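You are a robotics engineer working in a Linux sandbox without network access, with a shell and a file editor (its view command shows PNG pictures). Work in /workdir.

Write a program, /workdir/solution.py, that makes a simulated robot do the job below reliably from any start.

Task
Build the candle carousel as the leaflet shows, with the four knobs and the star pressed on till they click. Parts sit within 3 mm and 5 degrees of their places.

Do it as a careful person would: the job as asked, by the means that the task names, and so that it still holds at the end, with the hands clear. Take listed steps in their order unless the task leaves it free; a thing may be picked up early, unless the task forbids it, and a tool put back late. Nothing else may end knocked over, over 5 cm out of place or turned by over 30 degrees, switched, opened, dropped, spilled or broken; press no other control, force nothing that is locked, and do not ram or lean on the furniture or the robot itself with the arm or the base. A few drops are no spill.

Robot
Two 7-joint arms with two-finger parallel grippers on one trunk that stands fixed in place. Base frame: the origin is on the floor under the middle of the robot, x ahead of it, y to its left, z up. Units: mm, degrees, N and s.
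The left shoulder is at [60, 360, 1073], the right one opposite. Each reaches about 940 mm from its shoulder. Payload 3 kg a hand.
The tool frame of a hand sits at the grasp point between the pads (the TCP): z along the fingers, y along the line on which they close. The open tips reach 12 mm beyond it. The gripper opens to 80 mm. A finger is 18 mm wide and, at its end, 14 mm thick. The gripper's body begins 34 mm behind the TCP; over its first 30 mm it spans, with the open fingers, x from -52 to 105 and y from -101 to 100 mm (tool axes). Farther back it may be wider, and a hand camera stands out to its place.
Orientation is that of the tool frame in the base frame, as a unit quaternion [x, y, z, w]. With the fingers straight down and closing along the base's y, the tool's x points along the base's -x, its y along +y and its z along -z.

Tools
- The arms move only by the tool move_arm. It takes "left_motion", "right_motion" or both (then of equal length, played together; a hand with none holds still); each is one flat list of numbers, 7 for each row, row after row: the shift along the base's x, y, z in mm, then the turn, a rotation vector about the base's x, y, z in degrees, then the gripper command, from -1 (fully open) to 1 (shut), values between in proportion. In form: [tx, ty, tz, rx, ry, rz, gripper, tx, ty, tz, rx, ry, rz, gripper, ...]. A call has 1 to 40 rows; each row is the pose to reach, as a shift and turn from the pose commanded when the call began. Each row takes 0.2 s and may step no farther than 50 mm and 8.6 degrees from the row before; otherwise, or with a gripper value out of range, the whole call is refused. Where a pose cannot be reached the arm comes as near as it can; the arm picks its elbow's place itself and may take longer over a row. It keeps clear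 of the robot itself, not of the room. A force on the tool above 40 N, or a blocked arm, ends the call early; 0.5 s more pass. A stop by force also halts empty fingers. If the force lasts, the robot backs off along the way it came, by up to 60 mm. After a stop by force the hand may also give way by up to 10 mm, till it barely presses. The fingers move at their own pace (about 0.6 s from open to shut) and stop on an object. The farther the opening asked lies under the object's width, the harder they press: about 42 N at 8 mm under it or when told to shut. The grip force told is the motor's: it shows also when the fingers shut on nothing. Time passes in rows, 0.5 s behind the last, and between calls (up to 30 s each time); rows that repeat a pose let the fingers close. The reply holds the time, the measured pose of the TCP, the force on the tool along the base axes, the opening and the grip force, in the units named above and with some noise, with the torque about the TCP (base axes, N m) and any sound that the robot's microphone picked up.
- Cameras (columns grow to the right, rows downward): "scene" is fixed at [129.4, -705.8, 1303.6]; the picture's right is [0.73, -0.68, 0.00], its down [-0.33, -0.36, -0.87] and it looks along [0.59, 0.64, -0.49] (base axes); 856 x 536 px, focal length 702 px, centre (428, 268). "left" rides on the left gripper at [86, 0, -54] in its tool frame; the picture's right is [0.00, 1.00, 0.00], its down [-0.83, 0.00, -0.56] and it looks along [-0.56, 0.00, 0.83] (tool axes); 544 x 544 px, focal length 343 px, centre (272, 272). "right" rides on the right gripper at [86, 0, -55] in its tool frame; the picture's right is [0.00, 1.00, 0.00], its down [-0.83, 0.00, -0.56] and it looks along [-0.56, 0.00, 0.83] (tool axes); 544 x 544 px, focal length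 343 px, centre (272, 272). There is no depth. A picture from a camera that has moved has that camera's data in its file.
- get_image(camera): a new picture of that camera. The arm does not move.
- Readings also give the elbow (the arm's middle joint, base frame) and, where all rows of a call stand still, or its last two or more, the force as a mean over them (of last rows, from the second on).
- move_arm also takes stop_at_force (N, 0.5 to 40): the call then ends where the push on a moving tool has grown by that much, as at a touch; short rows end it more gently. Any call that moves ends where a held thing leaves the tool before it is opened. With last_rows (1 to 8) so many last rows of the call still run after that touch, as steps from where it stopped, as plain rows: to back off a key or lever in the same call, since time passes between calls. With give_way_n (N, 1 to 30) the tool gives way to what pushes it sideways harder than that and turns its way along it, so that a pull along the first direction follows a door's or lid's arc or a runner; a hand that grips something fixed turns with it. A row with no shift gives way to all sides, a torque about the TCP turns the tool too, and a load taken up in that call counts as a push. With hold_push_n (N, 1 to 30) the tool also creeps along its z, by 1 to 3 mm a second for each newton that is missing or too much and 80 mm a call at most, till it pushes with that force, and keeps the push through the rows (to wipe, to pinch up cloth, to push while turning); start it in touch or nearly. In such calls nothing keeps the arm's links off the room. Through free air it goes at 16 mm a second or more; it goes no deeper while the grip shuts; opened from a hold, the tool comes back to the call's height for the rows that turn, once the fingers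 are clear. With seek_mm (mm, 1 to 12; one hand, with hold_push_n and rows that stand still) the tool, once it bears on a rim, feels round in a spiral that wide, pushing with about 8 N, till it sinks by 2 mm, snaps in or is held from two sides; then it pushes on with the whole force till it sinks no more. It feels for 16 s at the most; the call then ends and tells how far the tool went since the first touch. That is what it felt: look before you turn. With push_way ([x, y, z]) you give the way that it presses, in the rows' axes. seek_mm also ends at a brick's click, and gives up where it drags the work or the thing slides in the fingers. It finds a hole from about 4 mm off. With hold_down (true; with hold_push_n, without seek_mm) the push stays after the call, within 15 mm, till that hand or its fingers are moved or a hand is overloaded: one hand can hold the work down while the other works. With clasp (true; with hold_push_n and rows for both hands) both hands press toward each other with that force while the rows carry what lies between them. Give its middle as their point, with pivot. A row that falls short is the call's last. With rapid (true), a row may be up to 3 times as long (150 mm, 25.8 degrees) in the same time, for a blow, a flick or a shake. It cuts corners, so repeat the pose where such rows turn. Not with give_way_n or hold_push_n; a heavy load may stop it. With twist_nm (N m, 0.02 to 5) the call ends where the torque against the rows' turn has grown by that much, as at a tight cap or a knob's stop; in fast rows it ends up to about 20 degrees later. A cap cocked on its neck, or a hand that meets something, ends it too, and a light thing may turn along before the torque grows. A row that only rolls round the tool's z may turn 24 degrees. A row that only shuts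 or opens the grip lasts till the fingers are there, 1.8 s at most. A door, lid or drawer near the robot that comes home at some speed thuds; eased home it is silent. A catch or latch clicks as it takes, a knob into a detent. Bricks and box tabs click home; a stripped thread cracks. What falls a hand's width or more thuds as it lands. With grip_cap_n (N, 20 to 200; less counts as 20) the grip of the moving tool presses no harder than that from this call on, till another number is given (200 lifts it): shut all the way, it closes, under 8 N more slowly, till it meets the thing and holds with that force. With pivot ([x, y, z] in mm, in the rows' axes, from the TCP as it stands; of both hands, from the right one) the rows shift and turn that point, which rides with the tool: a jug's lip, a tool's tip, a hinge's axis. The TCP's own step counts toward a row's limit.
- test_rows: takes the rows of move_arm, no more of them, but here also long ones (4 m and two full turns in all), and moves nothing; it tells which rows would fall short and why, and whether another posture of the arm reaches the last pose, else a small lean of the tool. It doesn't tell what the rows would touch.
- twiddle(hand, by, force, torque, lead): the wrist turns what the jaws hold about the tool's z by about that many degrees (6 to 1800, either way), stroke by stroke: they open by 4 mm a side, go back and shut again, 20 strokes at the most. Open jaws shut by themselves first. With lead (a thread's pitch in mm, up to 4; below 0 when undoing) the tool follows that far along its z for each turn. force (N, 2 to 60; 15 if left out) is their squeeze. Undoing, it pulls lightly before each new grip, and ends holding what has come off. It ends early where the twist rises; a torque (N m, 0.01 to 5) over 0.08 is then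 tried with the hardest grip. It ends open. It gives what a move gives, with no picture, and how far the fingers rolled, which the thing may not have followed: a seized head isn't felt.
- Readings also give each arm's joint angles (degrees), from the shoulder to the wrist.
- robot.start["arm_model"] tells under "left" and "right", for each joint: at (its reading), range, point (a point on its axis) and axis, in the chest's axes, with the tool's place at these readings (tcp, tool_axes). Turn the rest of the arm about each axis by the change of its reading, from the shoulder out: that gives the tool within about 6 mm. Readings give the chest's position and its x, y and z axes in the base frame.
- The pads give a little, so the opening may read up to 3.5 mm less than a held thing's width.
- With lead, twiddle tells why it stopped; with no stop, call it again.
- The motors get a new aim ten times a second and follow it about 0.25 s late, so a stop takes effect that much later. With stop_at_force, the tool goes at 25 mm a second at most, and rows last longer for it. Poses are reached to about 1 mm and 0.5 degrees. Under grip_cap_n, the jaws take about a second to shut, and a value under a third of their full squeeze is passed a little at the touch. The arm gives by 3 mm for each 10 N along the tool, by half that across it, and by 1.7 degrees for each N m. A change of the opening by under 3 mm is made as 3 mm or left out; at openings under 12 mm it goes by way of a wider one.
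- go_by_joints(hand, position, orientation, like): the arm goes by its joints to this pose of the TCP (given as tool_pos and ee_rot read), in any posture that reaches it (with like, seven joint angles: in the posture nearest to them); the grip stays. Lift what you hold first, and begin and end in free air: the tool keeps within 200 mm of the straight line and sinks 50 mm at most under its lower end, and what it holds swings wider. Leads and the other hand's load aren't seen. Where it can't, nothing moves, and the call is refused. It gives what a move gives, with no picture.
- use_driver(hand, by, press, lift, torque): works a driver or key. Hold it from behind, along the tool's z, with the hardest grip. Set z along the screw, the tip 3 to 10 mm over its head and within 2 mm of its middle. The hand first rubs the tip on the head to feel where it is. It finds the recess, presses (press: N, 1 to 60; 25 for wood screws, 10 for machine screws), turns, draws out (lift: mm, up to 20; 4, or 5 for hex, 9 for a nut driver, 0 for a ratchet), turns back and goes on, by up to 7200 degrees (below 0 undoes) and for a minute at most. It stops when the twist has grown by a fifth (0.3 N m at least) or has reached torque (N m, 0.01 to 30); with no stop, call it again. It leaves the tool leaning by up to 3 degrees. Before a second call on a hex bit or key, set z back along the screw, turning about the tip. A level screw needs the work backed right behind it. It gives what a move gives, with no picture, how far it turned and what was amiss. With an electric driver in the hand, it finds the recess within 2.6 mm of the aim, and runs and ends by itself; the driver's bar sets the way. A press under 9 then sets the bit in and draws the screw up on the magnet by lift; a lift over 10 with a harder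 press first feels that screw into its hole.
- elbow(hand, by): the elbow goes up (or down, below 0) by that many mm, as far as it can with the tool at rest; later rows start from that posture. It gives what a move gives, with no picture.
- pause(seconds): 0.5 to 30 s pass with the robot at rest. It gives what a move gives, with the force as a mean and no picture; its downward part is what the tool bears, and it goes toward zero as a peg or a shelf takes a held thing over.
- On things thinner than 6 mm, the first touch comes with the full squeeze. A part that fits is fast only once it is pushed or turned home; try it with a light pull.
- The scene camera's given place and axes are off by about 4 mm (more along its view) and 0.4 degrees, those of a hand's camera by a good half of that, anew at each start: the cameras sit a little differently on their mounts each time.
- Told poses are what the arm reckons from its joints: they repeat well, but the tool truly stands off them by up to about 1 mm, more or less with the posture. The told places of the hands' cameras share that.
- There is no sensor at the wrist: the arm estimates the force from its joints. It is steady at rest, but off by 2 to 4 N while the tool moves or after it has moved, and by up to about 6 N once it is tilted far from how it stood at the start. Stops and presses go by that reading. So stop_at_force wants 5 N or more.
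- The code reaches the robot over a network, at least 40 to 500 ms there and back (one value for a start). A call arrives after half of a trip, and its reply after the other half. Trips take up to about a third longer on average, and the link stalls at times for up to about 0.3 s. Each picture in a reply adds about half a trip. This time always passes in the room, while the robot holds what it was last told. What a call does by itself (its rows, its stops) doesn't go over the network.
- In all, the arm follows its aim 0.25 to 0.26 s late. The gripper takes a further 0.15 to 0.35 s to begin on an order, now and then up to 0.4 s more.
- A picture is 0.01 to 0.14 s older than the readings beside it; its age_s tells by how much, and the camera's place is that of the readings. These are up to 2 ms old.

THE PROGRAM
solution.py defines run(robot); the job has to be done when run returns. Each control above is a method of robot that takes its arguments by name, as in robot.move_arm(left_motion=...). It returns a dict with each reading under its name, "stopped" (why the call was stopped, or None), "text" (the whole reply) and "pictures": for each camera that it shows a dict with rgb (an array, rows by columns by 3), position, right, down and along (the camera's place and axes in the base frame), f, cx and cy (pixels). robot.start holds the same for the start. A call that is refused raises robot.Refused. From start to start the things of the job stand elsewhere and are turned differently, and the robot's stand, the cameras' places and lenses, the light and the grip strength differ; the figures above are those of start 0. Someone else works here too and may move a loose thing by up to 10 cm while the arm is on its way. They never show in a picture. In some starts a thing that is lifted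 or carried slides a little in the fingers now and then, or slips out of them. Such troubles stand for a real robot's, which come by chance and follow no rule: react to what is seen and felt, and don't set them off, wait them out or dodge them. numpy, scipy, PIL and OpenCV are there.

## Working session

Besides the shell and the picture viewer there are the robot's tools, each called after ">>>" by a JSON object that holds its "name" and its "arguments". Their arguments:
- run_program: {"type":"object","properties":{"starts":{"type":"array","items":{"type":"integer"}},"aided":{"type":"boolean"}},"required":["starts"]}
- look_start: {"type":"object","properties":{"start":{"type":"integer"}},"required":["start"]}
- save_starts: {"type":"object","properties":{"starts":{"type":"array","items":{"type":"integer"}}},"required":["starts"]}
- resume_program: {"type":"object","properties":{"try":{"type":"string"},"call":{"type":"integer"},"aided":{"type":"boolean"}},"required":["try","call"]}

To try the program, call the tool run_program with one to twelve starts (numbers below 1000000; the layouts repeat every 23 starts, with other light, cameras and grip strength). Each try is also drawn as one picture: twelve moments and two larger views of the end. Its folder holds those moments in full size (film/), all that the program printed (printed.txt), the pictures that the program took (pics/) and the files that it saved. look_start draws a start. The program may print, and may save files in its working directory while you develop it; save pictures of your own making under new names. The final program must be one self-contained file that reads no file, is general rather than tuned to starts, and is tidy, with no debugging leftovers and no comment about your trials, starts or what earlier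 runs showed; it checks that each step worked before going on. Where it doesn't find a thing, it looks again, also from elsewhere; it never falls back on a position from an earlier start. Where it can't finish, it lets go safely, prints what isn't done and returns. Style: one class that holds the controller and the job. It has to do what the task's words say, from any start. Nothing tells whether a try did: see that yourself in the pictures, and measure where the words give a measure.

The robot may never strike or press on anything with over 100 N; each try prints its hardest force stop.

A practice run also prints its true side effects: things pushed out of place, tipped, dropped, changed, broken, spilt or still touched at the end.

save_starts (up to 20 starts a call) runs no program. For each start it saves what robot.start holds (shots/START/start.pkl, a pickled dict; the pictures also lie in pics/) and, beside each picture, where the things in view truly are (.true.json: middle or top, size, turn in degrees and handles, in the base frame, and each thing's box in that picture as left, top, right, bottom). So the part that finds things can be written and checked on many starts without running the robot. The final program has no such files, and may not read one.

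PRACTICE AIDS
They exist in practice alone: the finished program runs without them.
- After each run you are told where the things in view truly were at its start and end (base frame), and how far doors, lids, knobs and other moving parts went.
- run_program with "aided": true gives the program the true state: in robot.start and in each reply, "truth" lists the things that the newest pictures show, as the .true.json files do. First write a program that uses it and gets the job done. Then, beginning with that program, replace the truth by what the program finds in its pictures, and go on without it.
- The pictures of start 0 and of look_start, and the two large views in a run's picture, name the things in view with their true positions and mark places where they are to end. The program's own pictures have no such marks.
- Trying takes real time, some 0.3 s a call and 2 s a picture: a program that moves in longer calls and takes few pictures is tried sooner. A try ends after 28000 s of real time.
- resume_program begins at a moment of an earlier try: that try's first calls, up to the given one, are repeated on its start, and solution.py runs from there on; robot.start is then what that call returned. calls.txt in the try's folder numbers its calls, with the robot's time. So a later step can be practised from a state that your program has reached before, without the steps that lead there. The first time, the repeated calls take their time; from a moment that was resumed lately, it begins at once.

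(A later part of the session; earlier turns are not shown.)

View /workdir/v/m.png

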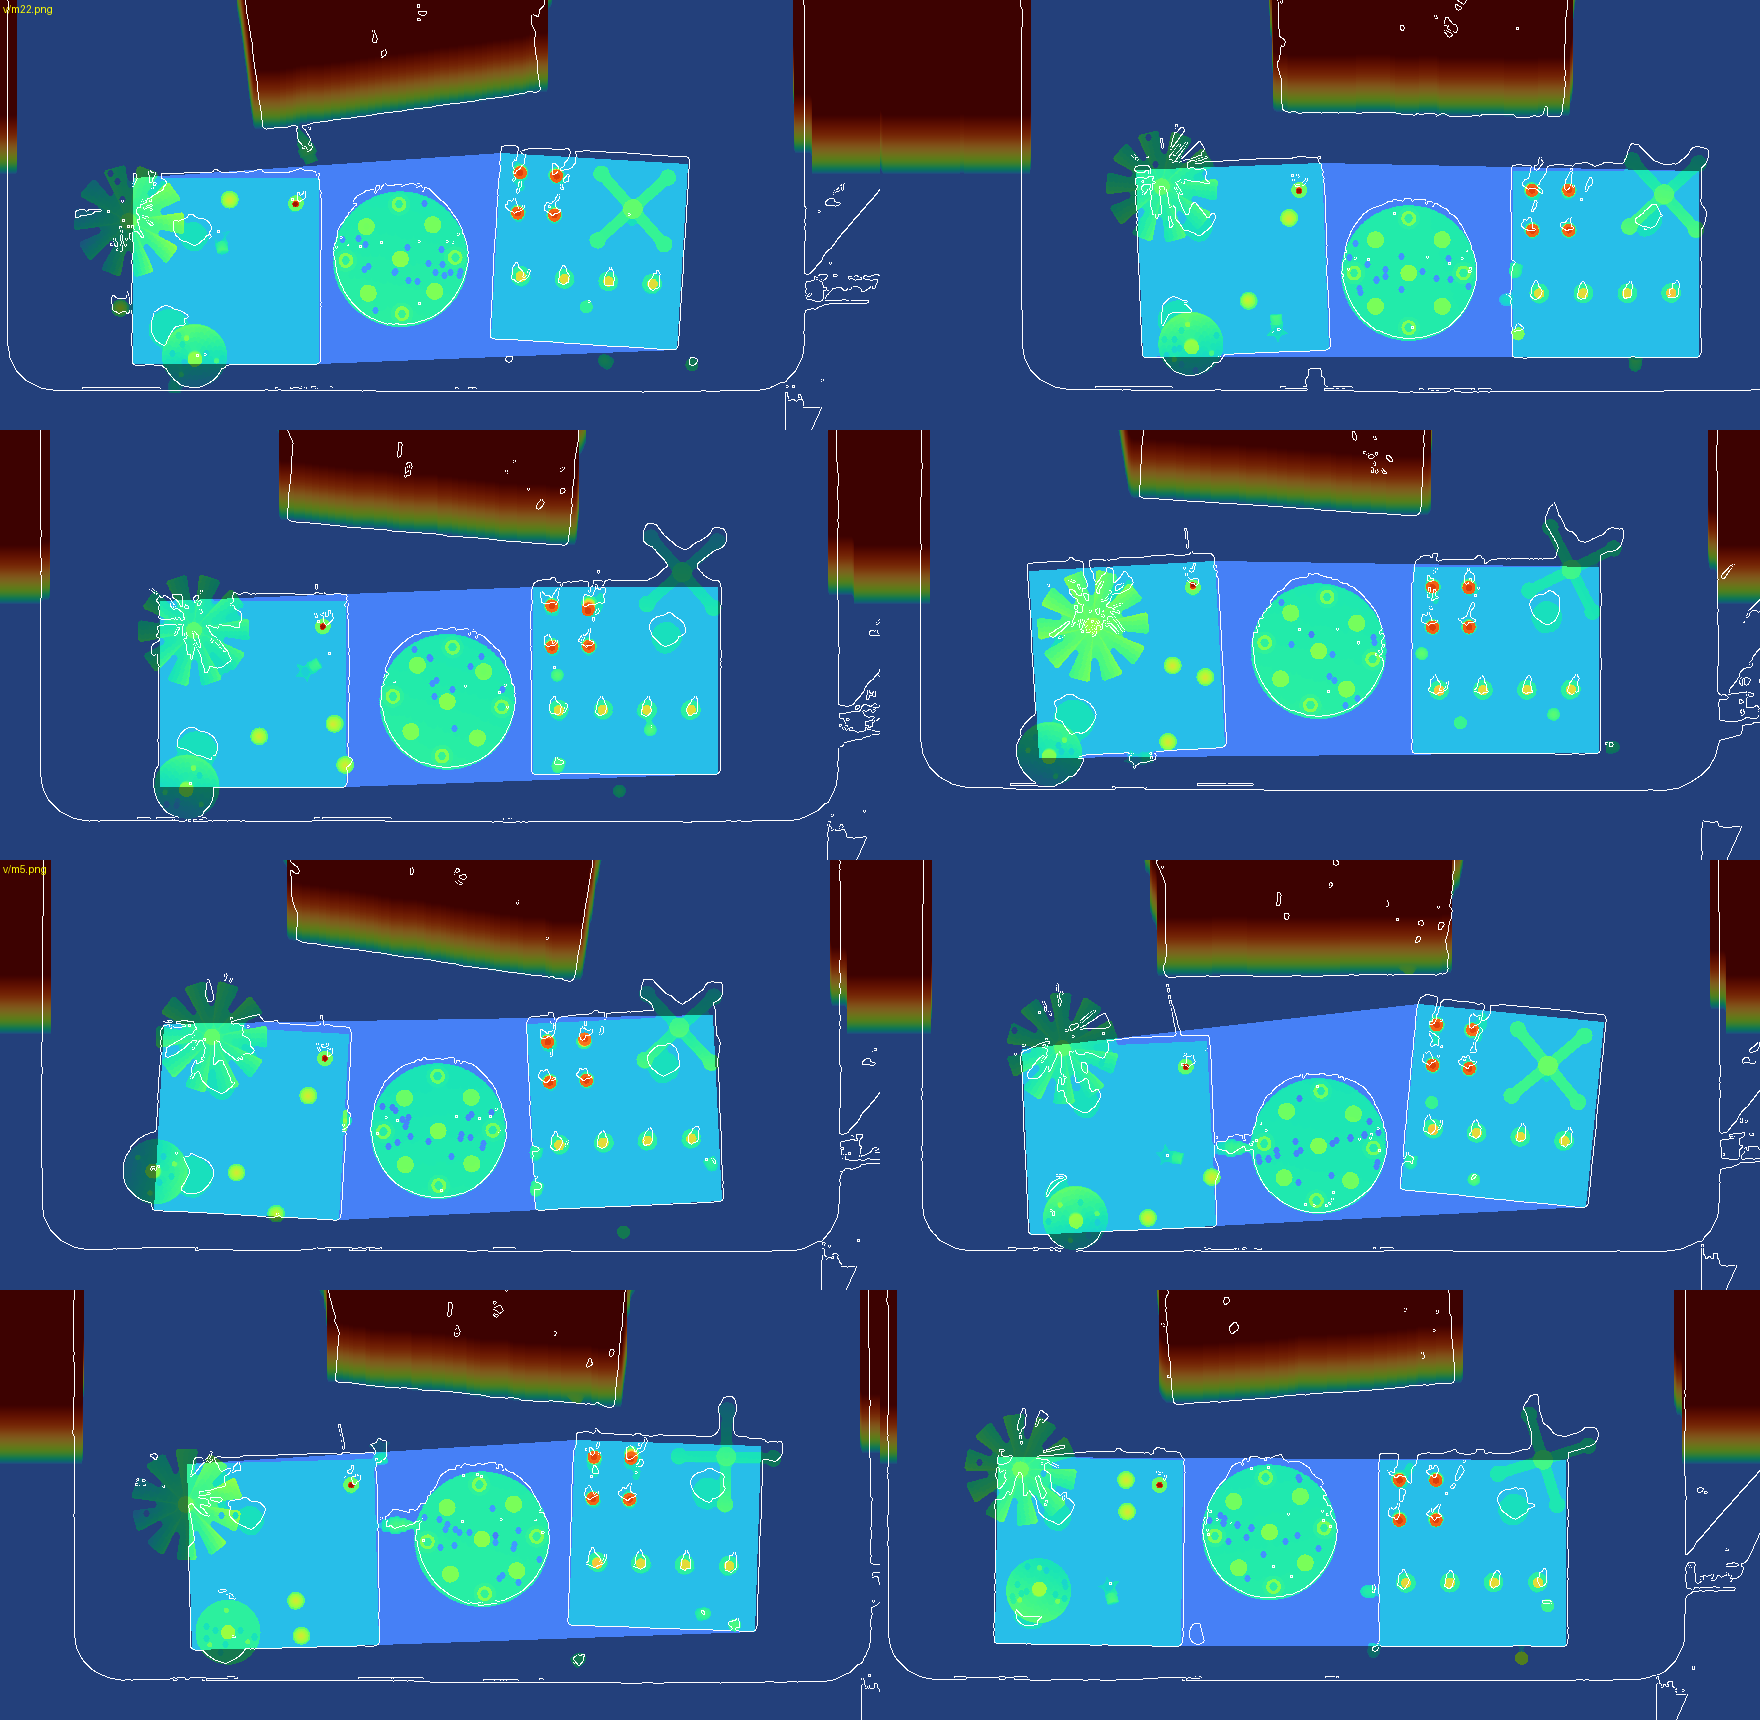

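```bash
cd /workdir; wc -l src/*.py; cat src/a_head.py src/b_shapes.py src/c_parts.py
```

```text
   78 src/a_head.py
  143 src/b_shapes.py
  159 src/c_parts.py
  169 src/d_vision.py
  157 src/e_search.py
  185 src/f_room.py
  891 total
"""Builds the candle carousel in the order of its leaflet.

Parts are found by colour in the hand cameras' pictures and measured by fitting their outlines.
Grasps and ways are chosen for clearance against a model of everything on the table.
Lengths are in mm, angles in degrees, and a pose is a 4 x 4 matrix.
"""
from functools import lru_cache
from itertools import product
from types import SimpleNamespace as Record

import cv2
import numpy as np
from scipy import ndimage
from scipy.spatial.transform import Rotation

UP = np.array([0.0, 0.0, 1.0])


# ---------------------------------------------------------------- poses

def pose(place=(0, 0, 0), turn=(0, 0, 0)):
    """A pose from a place and a rotation vector (or rotation matrix)."""
    out = np.eye(4)
    out[:3, 3] = place
    out[:3, :3] = turn if np.ndim(turn) == 2 else cv2.Rodrigues(np.radians(np.array(turn, float)))[0]
    return out


def inverse(a):
    return pose(-a[:3, 3] @ a[:3, :3], a[:3, :3].T)


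def apply(a, points):
    return np.asarray(points, float) @ a[:3, :3].T + a[:3, 3]


def shifted(a, by):
    return pose(a[:3, 3] + by, a[:3, :3])


def turn_of(matrix):
    return Rotation.from_matrix(matrix[:3, :3]).as_rotvec(degrees=True)


def unit(v):
    return v / np.maximum(np.linalg.norm(v, axis=-1, keepdims=True), 1e-9)


def length(v):
    return float(np.linalg.norm(v))


def angle(a, b):
    return float(np.degrees(np.arccos(np.clip(unit(a) @ unit(b), -1, 1))))


def heading(v):
    return float(np.degrees(np.arctan2(v[1], v[0])))


def toward(azimuth):
    return np.array([np.cos(np.radians(azimuth)), np.sin(np.radians(azimuth)), 0.0])


def wrap(degrees):
    return (degrees + 180) % 360 - 180


def swing(a, b):
    """The shortest rotation (as a vector) that takes direction a to b."""
    axis = np.cross(a, b)
    return unit(axis if length(axis) > 1e-6 else np.cross(a, [0.6, 0.8, 0.0])) * angle(a, b)


def standing(place, yaw=0.0):
    return pose(place, (0, 0, yaw))


# ---------------------------------------------------------------- shapes

CELL, RIM = 0.25, 12.0


def distance_table(outline):
    """Signed distances to a polygon on a grid, and the grid's corner."""
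    corner = outline.min(0) - RIM
    size = np.ceil((outline.max(0) + RIM - corner) / CELL).astype(int) + 1
    inside = np.zeros(size[::-1], np.uint8)
    cv2.fillPoly(inside, [np.round((outline - corner) / CELL * 16).astype(np.int32)], 1, shift=4)
    table = cv2.distanceTransform(1 - inside, cv2.DIST_L2, 5) - cv2.distanceTransform(inside, cv2.DIST_L2, 5)
    return (table + 1) * CELL, corner


def along(a, b, step):
    count = max(int(round(length(b - a) / step)), 1)
    return a + np.outer((np.arange(count) + 0.5) / count, b - a)


def edge_rows(points, tangent, side_a, side_b, span):
    """Edge samples: point, tangent, the normals of the two faces that meet there, length stood for."""
    columns = [np.broadcast_to(c, points.shape) for c in (points, tangent, side_a, side_b)]
    return np.column_stack(columns + [np.full(len(points), span)])


def lathe(profile, colour, at=(0, 0, 0), step=1.5):
    """A turned piece; profile lists (radius, height) from the bottom outward and up."""
    profile = np.array(profile, float)
    sides = unit(np.diff(profile, axis=0))
    normals = sides[:, ::-1] * [1, -1]

    def ring(radius, height, angles):
        return np.column_stack([radius * np.cos(angles), radius * np.sin(angles), np.full(len(angles), height)])

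    rows, skin = [], []
    for i, (a, b) in enumerate(zip(profile, profile[1:])):
        count = int(np.clip(2 * np.pi * max(a[0], b[0]) / step, 32, 240))
        angles, half = np.arange(count) * 2 * np.pi / count, np.pi / count
        if abs(sides[i, 1]) > 0.05:
            for point in along(a, b, step):
                rows.append(edge_rows(ring(*point, angles), ring(*sides[i], angles), ring(*normals[i], angles - half),
                                      ring(*normals[i], angles + half), min(length(b - a), step)))
        if i and normals[i - 1] @ sides[i] < 0:
            rows.append(edge_rows(ring(*a, angles), ring(1, 0, angles + np.pi / 2), ring(*normals[i - 1], angles),
                                  ring(*normals[i], angles), a[0] * 2 * half))
        spacing = 4.0 if profile[:, 0].max() < 30 else 7.0
        for point in along(a, b, spacing) if length(b - a) < 2 else np.vstack([along(a, b, spacing), b]):
            count = max(int(2 * np.pi * point[0] / spacing), 5)
            skin.append(ring(*point, np.arange(count) * 2 * np.pi / count))
    whole = np.vstack([profile, profile[::-1] * [-1, 1]]) if profile[0, 0] == 0 else profile
    return make_piece(rows, skin, whole, None, colour, pose(at))


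def plate(outline, low, high, colour, frame=None, step=1.5):
    """A flat piece; outline runs anticlockwise in its frame's x and y, low and high bound its z."""
    outline = np.array(outline, float)
    corners = np.column_stack([outline, np.zeros(len(outline))])
    sides = unit(np.roll(corners, -1, 0) - corners)
    normals = np.cross(sides, UP)
    rows, skin = [], []
    for i, (a, b) in enumerate(zip(corners, np.roll(corners, -1, 0))):
        for height, face in ((low, -UP), (high, UP)):
            points = along(a, b, step) + height * UP
            rows.append(edge_rows(points, sides[i], normals[i], face, length(b - a) / len(points)))
            skin.append(along(a, b, 5.0) + height * UP)
        if normals[i - 1] @ sides[i] < 0:
            rows.append(edge_rows(along(a + low * UP, a + high * UP, step), UP, normals[i - 1], normals[i], step))
    grid = np.mgrid[tuple(slice(a, b, 7.0) for a, b in zip(outline.min(0), outline.max(0)))].reshape(2, -1).T
    skin += [[[*p, high]] for p in grid if cv2.pointPolygonTest(outline.astype(np.float32), tuple(p), False) > 0]
    return make_piece(rows, skin, outline, (low, high), colour, np.eye(4) if frame is None else frame)


def make_piece(rows, skin, outline, bounds, colour, frame):
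    rows = np.vstack(rows)
    rows[:, :12] = (rows[:, :12].reshape(-1, 3) @ frame[:3, :3].T).reshape(-1, 12)
    rows[:, :3] += frame[:3, 3]
    table, corner = distance_table(outline)
    return Record(rows=rows, skin=apply(frame, np.vstack(skin)), table=table, corner=corner, bounds=bounds,
                  colour=colour, into=inverse(frame))


def make_shape(*pieces):
    """Joins pieces, leaving out flush seams and whatever lies inside another piece."""
    shape = Record(pieces=pieces)
    rows = np.vstack([np.column_stack([p.rows, np.full(len(p.rows), COLOURS.index(p.colour))]) for p in pieces])
    beyond = np.sort([distance(shape, rows[:, :3] + 0.8 * rows[:, k:k + 3]) for k in (6, 9)], axis=0)
    seam = (abs(beyond[0]) < 0.3) & (beyond[1] > 0.3)
    rows = rows[(distance(shape, rows[:, :3]) > -0.4) & ~seam]
    skin = np.vstack([p.skin for p in pieces])
    shape.skin = skin[distance(shape, skin) > -0.4]
    shape.point, shape.tangent, shape.side_a, shape.side_b = rows[:, :12].reshape(-1, 4, 3).transpose(1, 0, 2).copy()
    shape.span, shape.colour = rows[:, 12], rows[:, 13].astype(int)
    shape.sharp = (shape.side_a * shape.side_b).sum(1) < 0.85
    shape.middle = (skin.min(0) + skin.max(0)) / 2
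    shape.radius = np.linalg.norm(skin - shape.middle, axis=1).max() + 1
    return shape


def distance(shape, points):
    """Signed distance from points in the shape's frame to its surface."""
    best = np.full(len(points), 1e3)
    for piece in shape.pieces:
        local = apply(piece.into, points)
        flat = local[:, :2] if piece.bounds else np.column_stack([np.hypot(local[:, 0], local[:, 1]), local[:, 2]])
        cells = (flat - piece.corner) / CELL
        kept = np.clip(np.round(cells), 0, np.array(piece.table.shape[::-1]) - 1).astype(int)
        beyond = np.hypot(*(cells - kept).T) * CELL
        here = piece.table[kept[:, 1], kept[:, 0]] + np.where(beyond > CELL, 0.7 * beyond, 0)
        if piece.bounds:
            here = np.maximum(here, np.maximum(piece.bounds[0] - local[:, 2], local[:, 2] - piece.bounds[1]))
        best = np.minimum(best, here)
    return best


def hidden(shape, points, eye, margin):
    """Which points the shape hides from the eye (all in the shape's frame)."""
    way = unit(eye - points)
    nearest = ((shape.middle - points) * way).sum(1)
    room = shape.radius ** 2 - ((shape.middle - points) ** 2).sum(1) + nearest ** 2
    half = np.sqrt(np.maximum(room, 0))
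    gone, end = np.maximum(nearest - half, 0.8), np.minimum(nearest + half, np.linalg.norm(eye - points, axis=1))
    out = np.zeros(len(points), bool)
    live = np.flatnonzero(gone < end)
    for count in range(30):
        if not len(live):
            break
        gap = distance(shape, points[live] + gone[live, None] * way[live])
        out[live[gap < margin]] = True
        gone[live] += np.maximum(gap, 1.0 + 0.15 * count)
        live = live[(gap >= margin) & (gone[live] < end[live])]
    return out


def arc(centre, radius, first, last, count):
    angles = np.radians(np.linspace(first, last, count))
    return [(centre[0] + radius * np.cos(a), centre[1] + radius * np.sin(a)) for a in angles]


def tube(inner, outer, low, high, colour, at=(0, 0, 0)):
    return lathe([(inner, low), (outer, low), (outer, high), (inner, high)] + [(inner, low)] * (inner > 0), colour, at)




# ---------------------------------------------------------------- the parts and the hand

TABLE, MAT = 740.0, 8.0

# Middle and half width of each colour in saturation, hue and brightness.
TONES = {
    "any": ((0, 0, 0), (99, 99, 99)),
    "red": ((1.00, -0.80, 4.0), (0.60, 0.52, 9.0)),
    "green": ((-0.03, 0.72, 4.0), (0.32, 0.45, 9.0)),
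    "white": ((0.06, 0.06, 5.3), (0.22, 0.16, 0.7)),
    "steel": ((0.10, 0.06, 4.5), (0.32, 0.20, 9.0)),
    "dark": ((0.07, 0.05, 3.5), (0.40, 0.30, 1.1)),
    "wood": ((0.55, 0.21, 4.5), (0.12, 0.14, 9.0)),
    "brass": ((1.80, 0.85, 4.5), (0.98, 0.70, 9.0)),
    "brown": ((0.55, -0.05, 4.0), (0.28, 0.15, 9.0)),
    "blue": ((-0.34, 0.08, 4.0), (0.20, 0.18, 9.0)),
    "table": ((0.76, 0.25, 4.5), (0.20, 0.15, 9.0)),
}
COLOURS = list(TONES)

PILLAR_RING, CANDLE_RING, PEG_RING = 70.7, 82.0, 33.0


def base_shape():
    disc = lathe([(0, 0), (101, 0), (101, 16), (99, 18), (0, 18)], "brown")
    bush = [(0, 18), (11.75, 18), (11.75, 36), (4.8, 36), (3.3, 34.5), (3.3, 19), (0, 19)]
    socket = [(0, 18), (12, 18), (12, 33.5), (5.8, 33.5), (4.3, 32), (4.3, 18.5), (0, 18.5)]
    cup = [(0, 18), (16, 18), (16, 20), (10.3, 20), (10.3, 34.5), (8.3, 34.5), (7.3, 33.5), (7.3, 20), (0, 20)]
    return make_shape(disc, lathe(bush, "brass"),
                      *[lathe(socket, "red", PILLAR_RING * toward(45 + 90 * k)) for k in range(4)],
                      *[lathe(cup, "brass", CANDLE_RING * toward(90 * k)) for k in range(4)])


def spindle_shape():
    shaft = [(0, 0), (2, 0), (3, 1), (3, 14), (4, 14), (4, 132), (2.5, 133), (2.5, 165), (1.5, 166), (0, 166)]
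    return make_shape(tube(0, 11, 14, 20, "brass"), lathe(shaft, "steel"))


def turntable_shape():
    peg = [(0, 6), (3, 6), (3, 16), (2, 17), (0, 17)]
    return make_shape(lathe([(4.5, 1.5), (6, 0), (48, 0), (48, 6), (4.5, 6)], "white"), tube(4.5, 10, 6, 26, "wood"),
                      *[lathe(peg, "wood", PEG_RING * toward(120 * k)) for k in range(3)])


def tree_shape():
    trunk = [(0, 11), (3.4, 11), (3.4, 1.2), (4.6, 0), (8.8, 0), (8.8, 13), (0, 13)]
    crown = [(0, 13), (12.5, 13), (12.5, 23), (7, 25.5), (10, 25.5), (10, 33), (3.75, 37), (7.4, 37), (0.4, 54), (0, 54)]
    return make_shape(lathe(crown, "green"), lathe(trunk, "brown"))


def candle_shape():
    return make_shape(lathe([(0, 0), (6, 0), (7, 1), (7, 53.5), (3, 60), (0, 60)], "red"))


def pillar_shape():
    return make_shape(lathe([(0, 0), (3, 0), (4, 1), (4, 14), (9, 14), (9, 24), (6, 27.25), (8.5, 31), (6, 34.5),
                             (9, 50), (8.25, 66), (6, 82), (8.5, 86), (6, 90), (9, 93), (9, 109), (4, 109), (4, 127),
                             (3, 128), (0, 128)], "wood"))


def brace_shape():
    arm = [(10, -7.5), (64, -7.5), (64, 7.5), (10, 7.5)]
    return make_shape(tube(4.8, 14, 0, 16, "red"),
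                      *[tube(4.4, 11.5, 0, 8, "red", PILLAR_RING * toward(90 * k)) for k in range(4)],
                      *[plate(arm, 0, 8, "red", standing((0, 0, 0), 90 * k)) for k in range(4)])


def knob_shape():
    return make_shape(lathe([(0, 9), (4.3, 9), (4.3, 1.2), (5.4, 0), (8.5, 0), (9, 0.5), (9, 10), (8.4, 13), (6.8, 16), (4.2, 18.5), (1.2, 19.8), (0, 20)], "wood"))


def fan_shape():
    blade = [(10, -3), (79.7, -16.2), (82.5, -13.5), (82.5, 13.5), (79.7, 16.2), (10, 3)]
    return make_shape(tube(2.8, 11.5, 0, 22, "wood"),
                      *[plate(blade, -1, 1, "wood", standing((0, 0, 12.2), 36 * k) @ pose(turn=(20, 0, 0)))
                        for k in range(10)])


def star_shape():
    points = [(7 if k % 2 else 16) * toward(90 + 36 * k)[:2] for k in range(10)]
    return make_shape(lathe([(0, 9), (2.75, 9), (2.75, 1.2), (4, 0), (7.5, 0), (8, 0.5), (8, 12.5), (0, 16)], "brass"),
                      plate(points, -2, 2, "brass", pose((0, 0, 24.5), (90, 0, 0))))


def grip(at, width, dip, turns=24, azimuths=(0,)):
    """A way to hold a part: the point between the pads, the width there, how far below it the fingers reach,
    in how many like places round the part it is found, and the ways in which the fingers may point there."""
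    return Record(at=np.array(at, float), width=width, dips=np.atleast_1d(dip), turns=turns, azimuths=azimuths)


def part(shape, count, grips, period=0, lean=2.0, tilts=(0,), lying=None, topples=0.0, holder=None,
         host=None, seats=(), entry=0.0, clicks=False):
    """A kind of part.

    period: the turn after which it looks the same (0 if round). lean: how far it may lean when upright.
    tilts: how it may rest. lying: its grip when it lies. topples: the lean from which it is safe to let it go.
    holder: radius and height of the cup that it comes in. seats: its places in the frame of its host.
    entry: how far it goes down from where it meets the host."""
    return Record(shape=shape, count=count, grips=grips, period=period, lean=lean, tilts=tilts, lying=lying,
                  topples=topples, holder=holder, host=host, seats=seats, entry=entry, clicks=clicks)


def ring_of(count, radius, height, first=0.0):
    return [pose(radius * toward(first + 360 * k / count) + height * UP) for k in range(count)]


PARTS = {
    "base": part(base_shape(), 1, [grip((0, 0, 29), 23.5, 8)], 90, lean=0.3),
    "spindle": part(spindle_shape(), 1, [grip((0, 0, 145), 5, 10)], tilts=(0, 93), lying=grip((0, 0, 115), 8, 3),
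                    holder=(10, 16), host="base", seats=ring_of(1, 0, 22), entry=14),
    "turntable": part(turntable_shape(), 1, [grip((PEG_RING, 0, 12), 6, 4.5, 3, (150, 165, 180, 195, 210)),
                                             grip((0, 0, 19), 20, 1)],
                      120, lean=8, topples=8, host="spindle", seats=ring_of(1, 0, 20), entry=146),
    "tree": part(tree_shape(), 3, [grip((0, 0, 18), 25, 4)], tilts=(0, 92), lying=grip((0, 0, 17), 25, (10, 8)),
                 topples=9, host="turntable", seats=ring_of(3, PEG_RING, 6), entry=11),
    "candle": part(candle_shape(), 4, [grip((0, 0, 44), 14, 9)], tilts=(0, 90), lying=grip((0, 0, 42), 14, 5.5),
                   holder=(14, 14), host="base", seats=ring_of(4, CANDLE_RING, 20), entry=14.5),
    "pillar": part(pillar_shape(), 4, [grip((0, 0, 101), 18, 8)], tilts=(0, 90), lying=grip((0, 0, 101), 18, 7),
                   holder=(11, 16), host="base", seats=ring_of(4, PILLAR_RING, 19.5, 45), entry=14),
    "brace": part(brace_shape(), 1, [grip((42, 0, 4), 15, (6, 2.5), 4, (0, 180))], 90, lean=6, topples=8,
                  host="base", seats=[standing((0, 0, 128.5), 45)], entry=60),
    "knob": part(knob_shape(), 4, [grip((0, 0, 6), 18, 4.3)], tilts=(0, 90, 180), lying=grip((0, 0, 8.5), 18, 7.3),
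                 topples=16, host="pillar", seats=ring_of(1, 0, 117), entry=11, clicks=True),
    "fan": part(fan_shape(), 1, [grip((0, 0, 19), 23, 2.5)], 36, lean=6, topples=8,
                host="spindle", seats=ring_of(1, 0, 132.5), entry=33.5),
    "star": part(star_shape(), 1, [grip((0, 0, 25), 4, 8, 2)], 180, tilts=(0, 101), lying=grip((0, 0, 9), 18.8, (7.5, 6)),
                 topples=15, host="spindle", seats=ring_of(1, 0, 154.5), entry=11.5, clicks=True),
}

DOWN = pose(turn=(0, 180, 0))
CAMERA = pose((85.7, 0, -54), (0, -34.24, 0)) @ pose(turn=(0, 0, 90))
PAD = dict(x1=10.16,y1=9.3,z2=-6.46,y2=7.98,tip=10.01,back=-5.33)


def pad_edges(opening):
    """The straight edges of both finger pads that the hand's camera sees, in the tool frame."""
    rows = []
    P=PAD
    for s in (1, -1):
        for a, b, out in (((8.7, 9, P['tip']), (8.7, 3, P['tip']), UP), ((P['x1'], P['y1'], -5), (P['x1'], P['y1'], 7), (0, s, 0)),
                          ((6, P['y2'], P['z2']), (-7, P['y2'], P['z2']), (0, s, 0)),
                          ((-8.7, 9.5, P['back']), (-8.7, 3, P['back']), (-1, 0, 0))):
            a, b = (np.add(end, (0, opening / 2, 0)) * (1, s, 1) for end in (a, b))
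            eye, out = unit(CAMERA[:3, 3] - a), 0.1 * np.array(out)
            rows.append(edge_rows(along(a, b, 0.7), unit(b - a), out + eye, out - eye, 0.7))
    rows = np.vstack(rows)
    return Record(pieces=(), point=rows[:, :3], tangent=rows[:, 3:6], side_a=rows[:, 6:9], side_b=rows[:, 9:12],
                  span=rows[:, 12], colour=np.full(len(rows), COLOURS.index("dark")), sharp=np.ones(len(rows), bool))


@lru_cache(None)
def fingers(opening):
    """Both fingers in the tool frame."""
    pad, shank = [(0, -7), (15, -7), (14, 12), (0, 12)], [(7, -7), (17, -40), (29, -40), (15, -7)]
    frame = pose(turn=[[0, 0, 1], [1, 0, 0], [0, 1, 0]])
    return make_shape(*[plate(np.add(outline, (opening / 2, 0))[::side] * (side, 1), -10.5, 10.5, "any", frame)
                        for side in (1, -1) for outline in (pad, shank)])
```

```bash
cd /workdir; cat src/d_vision.py src/e_search.py
```

```text
# ---------------------------------------------------------------- pictures

def project(view, points):
    local = apply(view.into, points)
    return view.centre + view.f * local[..., :2] / np.maximum(local[..., 2:], 1.0)


def rays(view, pixels):
    flat = (np.asarray(pixels, float) - view.centre) / view.f
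    return unit(np.concatenate([flat, np.ones(flat.shape[:-1] + (1,))], -1) @ view.pose[:3, :3].T)


def on_level(view, pixels, height):
    way = rays(view, pixels)
    return view.pose[:3, 3] + way * (height - view.pose[2, 3]) / np.minimum(way[..., 2:], -1e-3)


def sample(image, pixels):
    grid = pixels.reshape(-1, 2).astype(np.float32)
    padded = np.pad(grid, ((0, -len(grid) % 512), (0, 0))).reshape(-1, 512, 2)
    values = cv2.remap(image, padded, None, cv2.INTER_LINEAR, borderMode=cv2.BORDER_REPLICATE)
    return values.reshape((-1,) + image.shape[2:])[:len(grid)].reshape(pixels.shape[:-1] + image.shape[2:])


def in_frame(view, pixels, margin=3):
    return ((pixels > margin) & (pixels < np.array(view.rgb.shape[1::-1]) - 1 - margin)).all(-1)


def tones(rgb):
    """Saturation, hue and brightness, on a scale that the exposure does not change."""
    red, green, blue = cv2.split(np.log(cv2.GaussianBlur(rgb.astype(np.float32), (0, 0), 1.0) + 6))
    return red - blue, 2 * green - red - blue, (red + green + blue) / 3


def colour_balance(views):
    """A camera's colour cast and gain, from the table and the mats in its views."""
    ground = np.mgrid[600:880:4, -480:540:4, TABLE:TABLE + 1].reshape(3, -1).T
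    seen = np.vstack([sample(cv2.merge(tones(view.rgb)[:2]), pixels[sample(view.free, pixels) * in_frame(view, pixels) > 0])
                      for view in views for pixels in [project(view, ground)]])
    table, mat = (np.median(seen[abs(seen[:, 0] - np.percentile(seen[:, 0], p)) < 0.1], axis=0) for p in (80, 8))
    for _ in range(4):
        table, mat = (np.median(seen[np.abs(seen - middle).max(1) < 0.15], axis=0) for middle in (table, mat))
    return Record(table=table, gain=1.05 / np.clip(table[0] - mat[0], 0.8, 1.35))


def add_colours(view, balance):
    """Gives the view a map for each colour: how well each pixel matches it, from 0 to 1."""
    saturation, hue, brightness = tones(view.rgb)
    seen = (0.73 + (saturation - float(balance.table[0])) * float(balance.gain),
            0.25 + (hue - float(balance.table[1])) * float(balance.gain), brightness)
    view.colours = np.array([1 / (1 + sum(((s - m) / w) ** 2 for s, m, w in zip(seen, *tone)) ** 2)
                             for tone in TONES.values()], np.float32)


def make_view(picture, camera, tool, opening):
    """A hand camera's picture with the poses of camera and tool."""
    red, green, blue = cv2.split(np.log(cv2.GaussianBlur(picture["rgb"].astype(np.float32), (0, 0), 0.7) + 25))
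    view = Record(rgb=picture["rgb"], pose=camera, into=inverse(camera), tool=tool, f=picture["f"], colours=None,
                  centre=np.array([picture["cx"], picture["cy"]]) - 0.5, free=np.ones(red.shape, np.float32),
                  contrast=cv2.merge([(red + green + blue) / 3, 1.6 * (red - green), 1.6 * (green - blue)]),
                  blockers=[(fingers(round(opening)), tool)])
    for finger in view.blockers[0][0].pieces:
        corners = np.round(project(view, apply(tool, finger.skin))).astype(np.int32)
        cv2.fillConvexPoly(view.free, cv2.convexHull(corners), 0)
    return view


def visible_edges(shape, where, view, others=(), most=260):
    """The shape's edge samples that the view should show: index, and whether each is on the outline."""
    eye = apply(inverse(where), view.pose[:3, 3])
    sight = eye - shape.point
    front_a, front_b = (shape.side_a * sight).sum(1) > 0, (shape.side_b * sight).sum(1) > 0
    outline = front_a != front_b
    index = np.flatnonzero(outline | (front_a & front_b & shape.sharp))
    index = index[in_frame(view, project(view, apply(where, shape.point[index])))]
    share = max(len(index) / (2 * most), 1)
    index = index[(np.arange(len(index)) * 0.618034 % 1) * share < 1]
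    if shape.pieces:
        index = index[~hidden(shape, shape.point[index], eye, -0.3)]
    for other, place in list(others) + view.blockers:
        into = inverse(place)
        index = index[~hidden(other, apply(into @ where, shape.point[index]), apply(into, view.pose[:3, 3]), 0.3)]
    return Record(index=index, outline=outline[index], share=share)


def match_edges(shape, where, view, edges, reach, pivot):
    """Looks across each edge sample for the picture's edge: its offset in pixels, the trust in it, the
    offset's change with a shift and turn of the shape, and the length of edge (pixels) that the sample stands for."""
    index, turn = edges.index, where[:3, :3]
    points = apply(where, shape.point[index])
    sight = points - view.pose[:3, 3]
    outward = (shape.side_a[index] + shape.side_b[index]) @ turn.T
    tangent = shape.tangent[index] @ turn.T
    across = np.cross(tangent, sight)
    across *= np.where((across * outward).sum(1) < 0, -1, 1)[:, None]
    across = np.where(shape.sharp[index, None], across, np.cross(sight, np.cross(outward, sight)))
    across = across @ view.pose[:3, :3]
    across /= np.maximum(np.hypot(across[:, 0], across[:, 1]), 1e-9)[:, None]
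    normal, depth = across[:, :2], sight @ view.pose[:3, 2]
    pull = across @ view.pose[:3, :3].T * (view.f / depth)[:, None]
    slope = np.column_stack([pull, np.radians(np.cross(points - pivot, pull))])

    steps = np.arange(-np.ceil(2.2 * reach) - 1.5, np.ceil(2.2 * reach) + 1.6, 0.5 if reach < 3 else 1.0)
    spots = project(view, points)[:, None] + steps[:, None] * normal[:, None]
    side = normal[:, None, ::-1] * [0.7, -0.7]
    seen = sample(view.contrast, spots + side) + sample(view.contrast, spots - side)
    strength = np.linalg.norm(seen[:, 2:] - seen[:, :-2], axis=2) / (4 * (steps[1] - steps[0]))
    before, here, after = strength[:, :-2], strength[:, 1:-1], strength[:, 2:]
    offset = steps[2:-2] + (steps[1] - steps[0]) * np.clip(
        0.5 * (before - after) / np.minimum(before - 2 * here + after, -1e-6), -0.5, 0.5)
    weight = ((here >= before) & (here > after)) * here ** 2 / (here ** 2 + 0.045 ** 2)
    if view.colours is not None:
        inner = np.clip(np.round(spots[:, 2:-2] - 2 * normal[:, None]).astype(int), 0,
                        np.array(view.rgb.shape[1::-1]) - 1)
        weight *= 0.15 + 0.85 * view.colours[shape.colour[index, None], inner[..., 1], inner[..., 0]]
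    weight *= np.exp(-0.5 * (offset / reach) ** 2)
    keen = weight ** 2 * np.sqrt(here)
    offset = (keen * offset).sum(1) / (keen.sum(1) + 1e-12)
    extent = shape.span[index] * view.f / depth * np.linalg.norm(np.cross(tangent, unit(sight)), axis=1)
    return offset, weight.max(1), slope, extent * edges.share * np.where(edges.outline, 1.0, 0.6)


def fit(shape, start, views, slack, others=(), reaches=(5, 3, 1.8, 1.0), pivot=None, axes=None, prior=None):
    """Fits the shape's edges to the views. slack: how far it may shift along and turn about the given axes.
    Gives the pose, the share of its edges that were found, a score, and the doubt left in the six figures."""
    prior = start if prior is None else prior
    pivot = shape.middle if pivot is None else np.array(pivot, float)
    frame = np.kron(np.eye(2), np.eye(3) if axes is None else axes)
    stiff = np.zeros((7, 7))
    stiff[:6, :6], stiff[6, 6] = frame @ np.diag(1 / np.square(np.array(slack, float))) @ frame.T, 1 / 0.25 ** 2
    where, bleed, normal = start, 0.0, stiff
    found = total = 0.0
    for stage, reach in enumerate(reaches):
        if stage != len(reaches) - 1 or not stage:
            edges = [visible_edges(shape, where, view, others) for view in views]
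        for _ in range(3):
            centre = apply(where, pivot)
            away = np.r_[centre - apply(prior, pivot), turn_of(where[:3, :3] @ prior[:3, :3].T), bleed]
            normal, pull, found, total = stiff.copy(), -stiff @ away, 0.0, 0.0
            for view, seen in zip(views, edges):
                if len(seen.index):
                    offset, trust, slope, extent = match_edges(shape, where, view, seen, reach, centre)
                    slope = np.column_stack([slope, seen.outline])
                    weight = trust * extent / (8 * (0.2 + 0.25 * reach) ** 2)
                    normal += slope.T @ (slope * weight[:, None])
                    pull += slope.T @ (weight * (offset - bleed * seen.outline))
                    found, total = found + trust @ extent, total + extent.sum()
            step = np.linalg.solve(normal, pull)
            where = pose(centre + step[:3], step[3:6]) @ pose(-centre) @ where
            bleed += step[6]
    doubt = np.sqrt(np.diag(frame.T @ np.linalg.inv(normal)[:6, :6] @ frame))
    return Record(pose=where, share=found / max(total, 30.0), score=found - 0.3 * total, seen=total, doubt=doubt)




def camera_mount(pictures):
    """Where a hand's camera truly sits in the tool frame, from how it sees the open finger pads."""
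    views, pads = [make_view(picture, CAMERA, np.eye(4), 80) for picture in pictures], pad_edges(80)
    shifts = np.mgrid[-8:8.1:0.8, -8:8.1:0.8, -8:8.1:0.8].reshape(3, -1).T
    outward, score = 0.6 * unit(pads.side_a + pads.side_b)[::4], 0
    for view in views:
        view.blockers = []
        outside, inside = (sample(view.contrast[..., 0], project(view, pads.point[::4] + shifts[:, None] + side))
                           for side in (outward, -outward))
        score += np.clip(outside - inside, -0.2, 0.4).sum(1)
    result = fit(pads, pose(shifts[score.argmax()]), views, (3, 3, 3, 0.15, 0.15, 0.15), reaches=(3, 1.5, 1.0),
                 pivot=CAMERA[:3, 3], prior=np.eye(4))
    return pose(turn=(0, -0.25, 0)) @ inverse(result.pose) @ CAMERA


# ---------------------------------------------------------------- finding things

VOXEL = 3.0


def unexplained(view, known, colour):
    """The view's pixels that show neither the fingers nor this colour on any of the known (shape, pose) pairs."""
    free = view.free.copy()
    for shape, where in known:
        for piece in shape.pieces:
            points = apply(where, piece.skin if piece.colour == colour else np.zeros((0, 3)))
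            for pixel, depth in zip(project(view, points), apply(view.into, points)[:, 2]):
                if depth > 30 and abs(pixel).max() < 2000:
                    cv2.circle(free, (int(pixel[0]), int(pixel[1])), int(view.f / depth * 3.6) + 1, 0, -1)
    return free


def colour_volume(views, known, colour, low, size, step=VOXEL):
    """For each cell of a box (indexed z, y, x), how well the views agree that it has the colour."""
    total = np.zeros((*size[::-1], 2), np.float32)
    for view in views:
        mask = unexplained(view, known, colour)
        image = cv2.merge([view.colours[COLOURS.index(colour)] * mask, mask])
        lens = np.array([[view.f, 0, view.centre[0]], [0, view.f, view.centre[1]], [0, 0, 1]]) @ view.into[:3]
        for k, level in enumerate(total):
            warp = lens @ [[step, 0, low[0]], [0, step, low[1]], [0, 0, low[2] + k * step], [0, 0, 1]]
            level += cv2.warpPerspective(image, warp, level.shape[1::-1], flags=cv2.INTER_LINEAR | cv2.WARP_INVERSE_MAP)
    return total[..., 0] / np.maximum(total[..., 1], 1.5)


def resting(shape, tilt):
    """The shape tipped over by tilt, with its middle over the origin and its lowest point on it."""
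    tipped = pose(turn=(tilt, 0, 0)) @ pose(-shape.middle * [0, 0, 1])
    return shifted(tipped, -apply(tipped, shape.skin)[:, 2].min() * UP)


@lru_cache(None)
def probes(kind, tilt):
    """For each colour of a resting part: points that should have it, and points beside them that should not."""
    shape = PARTS[kind].shape
    where = resting(shape, tilt)
    skin = apply(where, shape.skin)
    grid = np.mgrid[tuple(slice(a, b, 2.0) for a, b in zip(skin.min(0) - (9, 9, -2), skin.max(0) + (9, 9, 0)))]
    grid, out = np.moveaxis(grid, 0, -1), {}
    for colour in dict.fromkeys(piece.colour for piece in shape.pieces):
        pieces = Record(pieces=[piece for piece in shape.pieces if piece.colour == colour])
        gap = distance(pieces, apply(inverse(where), grid.reshape(-1, 3))).reshape(grid.shape[:3])
        inside, beside = grid[gap < -0.8], grid[(gap < 8) & (gap.min(2, keepdims=True) > 3.5)]
        out[colour] = [points[np.random.default_rng(0).choice(len(points), 60 if shape.radius > 40 else 30)]
                       for points in (inside, beside)]
    return out


def rests(kind, tilts, step):
    """The ways in which a part may rest: tilt and yaw, in steps that move its ends by about step mm."""
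    this = PARTS[kind]
    for tilt in tilts:
        period = 360 if tilt % 180 else this.period
        count = max(int(np.radians(period) * min(this.shape.radius, 60) / step), 1)
        yield from ((tilt, yaw) for yaw in np.arange(count) * period / count)


def search(kind, tilts, views, known, low, high, most):
    """Likely poses of a part whose foot lies in a box, by its colours alone: (score, pose), the best first."""
    shape = PARTS[kind].shape
    edge = int(shape.radius / VOXEL) + 5
    low = np.array(low, float) - VOXEL * np.array([edge, edge, 0])
    levels = int((high[2] - low[2]) / VOXEL) + 1
    size = np.r_[((high[:2] - low[:2]) / VOXEL).astype(int) + edge, levels + int(np.ptp(shape.skin[:, 2]) / VOXEL) + 4]
    volumes = {colour: colour_volume(views, known, colour, low, size).ravel() for colour in probes(kind, 0)}
    strides = np.array([1, size[0], size[0] * size[1]])
    everywhere = np.mgrid[edge:size[0] - edge, edge:size[1] - edge, :levels].reshape(3, -1).T @ strides
    main = next(iter(volumes))
    stained = np.flatnonzero(volumes[main] > 0.4)
    allowed = np.zeros(size.prod(), bool)
    allowed[everywhere] = True
    found = []
    for tilt, yaw in rests(kind, tilts, 8.0):
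        turn = standing((0, 0, 0), yaw)
        offsets = {colour: [np.round(apply(turn, points) / VOXEL).astype(int) @ strides for points in pair]
                   for colour, pair in probes(kind, tilt).items()}
        cells = np.unique(np.concatenate([stained - offset for offset in offsets[main][0][:3]]))
        cells = cells[allowed[np.clip(cells, 0, len(allowed) - 1)]]
        cells = cells[volumes[main][cells[:, None] + offsets[main][0][:10]].mean(1) > 0.35]
        score = np.mean([volumes[colour][cells[:, None] + inside].mean(1) - volumes[colour][cells[:, None] + beside].mean(1)
                         for colour, (inside, beside) in offsets.items()], axis=0)
        places = low + VOXEL * np.column_stack(np.unravel_index(cells, size[::-1])[::-1])
        found += [(score[i], standing(places[i], yaw) @ resting(shape, tilt)) for i in peaks(score, places, most)]
    middles = np.array([apply(where, shape.middle) for _, where in found]).reshape(-1, 3)
    return [found[i] for i in peaks(np.array([score for score, _ in found]), middles, most)]


def peaks(score, places, most):
    """The indices of the best scores, none of them close to a better one."""
    score, out = score.copy(), []
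    while len(out) < most and len(score) and score.max() > 0.08:
        out.append(score.argmax())
        score[np.hypot(*(places - places[out[-1]])[:, :2].T) < 14] = 0
    return out


def measure(kind, start, views, others, shift=6.0, reaches=(5, 3, 1.8, 1.0)):
    """Fits a resting part from a pose near its own."""
    this, upright = PARTS[kind], abs(start[2, 2]) > 0.9
    lean = this.lean if upright else 12.0
    spin = 15.0 if this.period else 0.01
    return fit(this.shape, start, views, (shift, shift, shift, lean, lean, spin), others, reaches, axes=start[:3, :3])


def settle(kind, tilts, middle, views, others):
    """Tries every way in which a part may rest with its middle at a place, and keeps the one that fits best."""
    shape, tries = PARTS[kind].shape, []
    for tilt, yaw in rests(kind, tilts, 12.0):
        start = standing(middle, yaw) @ pose(turn=(tilt, 0, 0)) @ pose(-shape.middle)
        tries.append(measure(kind, start, views, others, reaches=(4, 2)))
    tries.sort(key=lambda result: -result.score)
    return max((measure(kind, result.pose, views, others, reaches=(2.5, 1.5, 1.0)) for result in tries[:3]),
               key=lambda result: result.score)


def overlaps(shape, where, others):
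    """Whether a shape lies in one of the others, or is one of them."""
    points = apply(where, shape.skin)
    gaps = [distance(other, apply(inverse(place), points)) for other, place in others]
    return any((gap < -3).mean() > 0.03 or (gap < 1.5).mean() > 0.4 for gap in gaps)


def best_views(views, point, most):
    """The nearest of the views that have the point in their picture."""
    pixels = [project(view, point) for view in views]
    views = [view for view, pixel in zip(views, pixels) if in_frame(view, pixel, 10) and sample(view.free, pixel) > 0.5]
    return sorted(views, key=lambda view: length(view.pose[:3, 3] - point))[:most]


def beside(others, point, reach=150.0):
    return [(shape, where) for shape, where in others if length(apply(where, shape.middle) - point) < shape.radius + reach]


def find(kind, tilts, views, known, floor, low, high, count):
    """Parts of a kind that rest in a box and are none of the known (shape, pose) pairs, the surest first."""
    shape, found = PARTS[kind].shape, []
    for colour_score, where in search(kind, tilts, views, known, low, np.array(high, float), count + 2 + count // 2):
        middle = apply(where, shape.middle)
        near, others = best_views(views, middle, 4), beside(list(known) + [(shape, r.pose) for r in found], middle)
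        if overlaps(shape, where, others) or middle[2] < floor[cells(middle)] - 2:
            continue
        if len(tilts) > 1 or kind == "turntable":
            result = settle(kind, tilts, middle, near, others)
        else:
            result = measure(kind, where, near, others)
        sunk = TABLE - apply(result.pose, shape.skin)[:, 2].min()
        result.trust = result.share + colour_score
        if result.share > 0.22 and result.trust > 0.6 and sunk < 5 and not overlaps(shape, result.pose, others):
            found.append(result)
    return sorted(found, key=lambda result: -result.trust)
```

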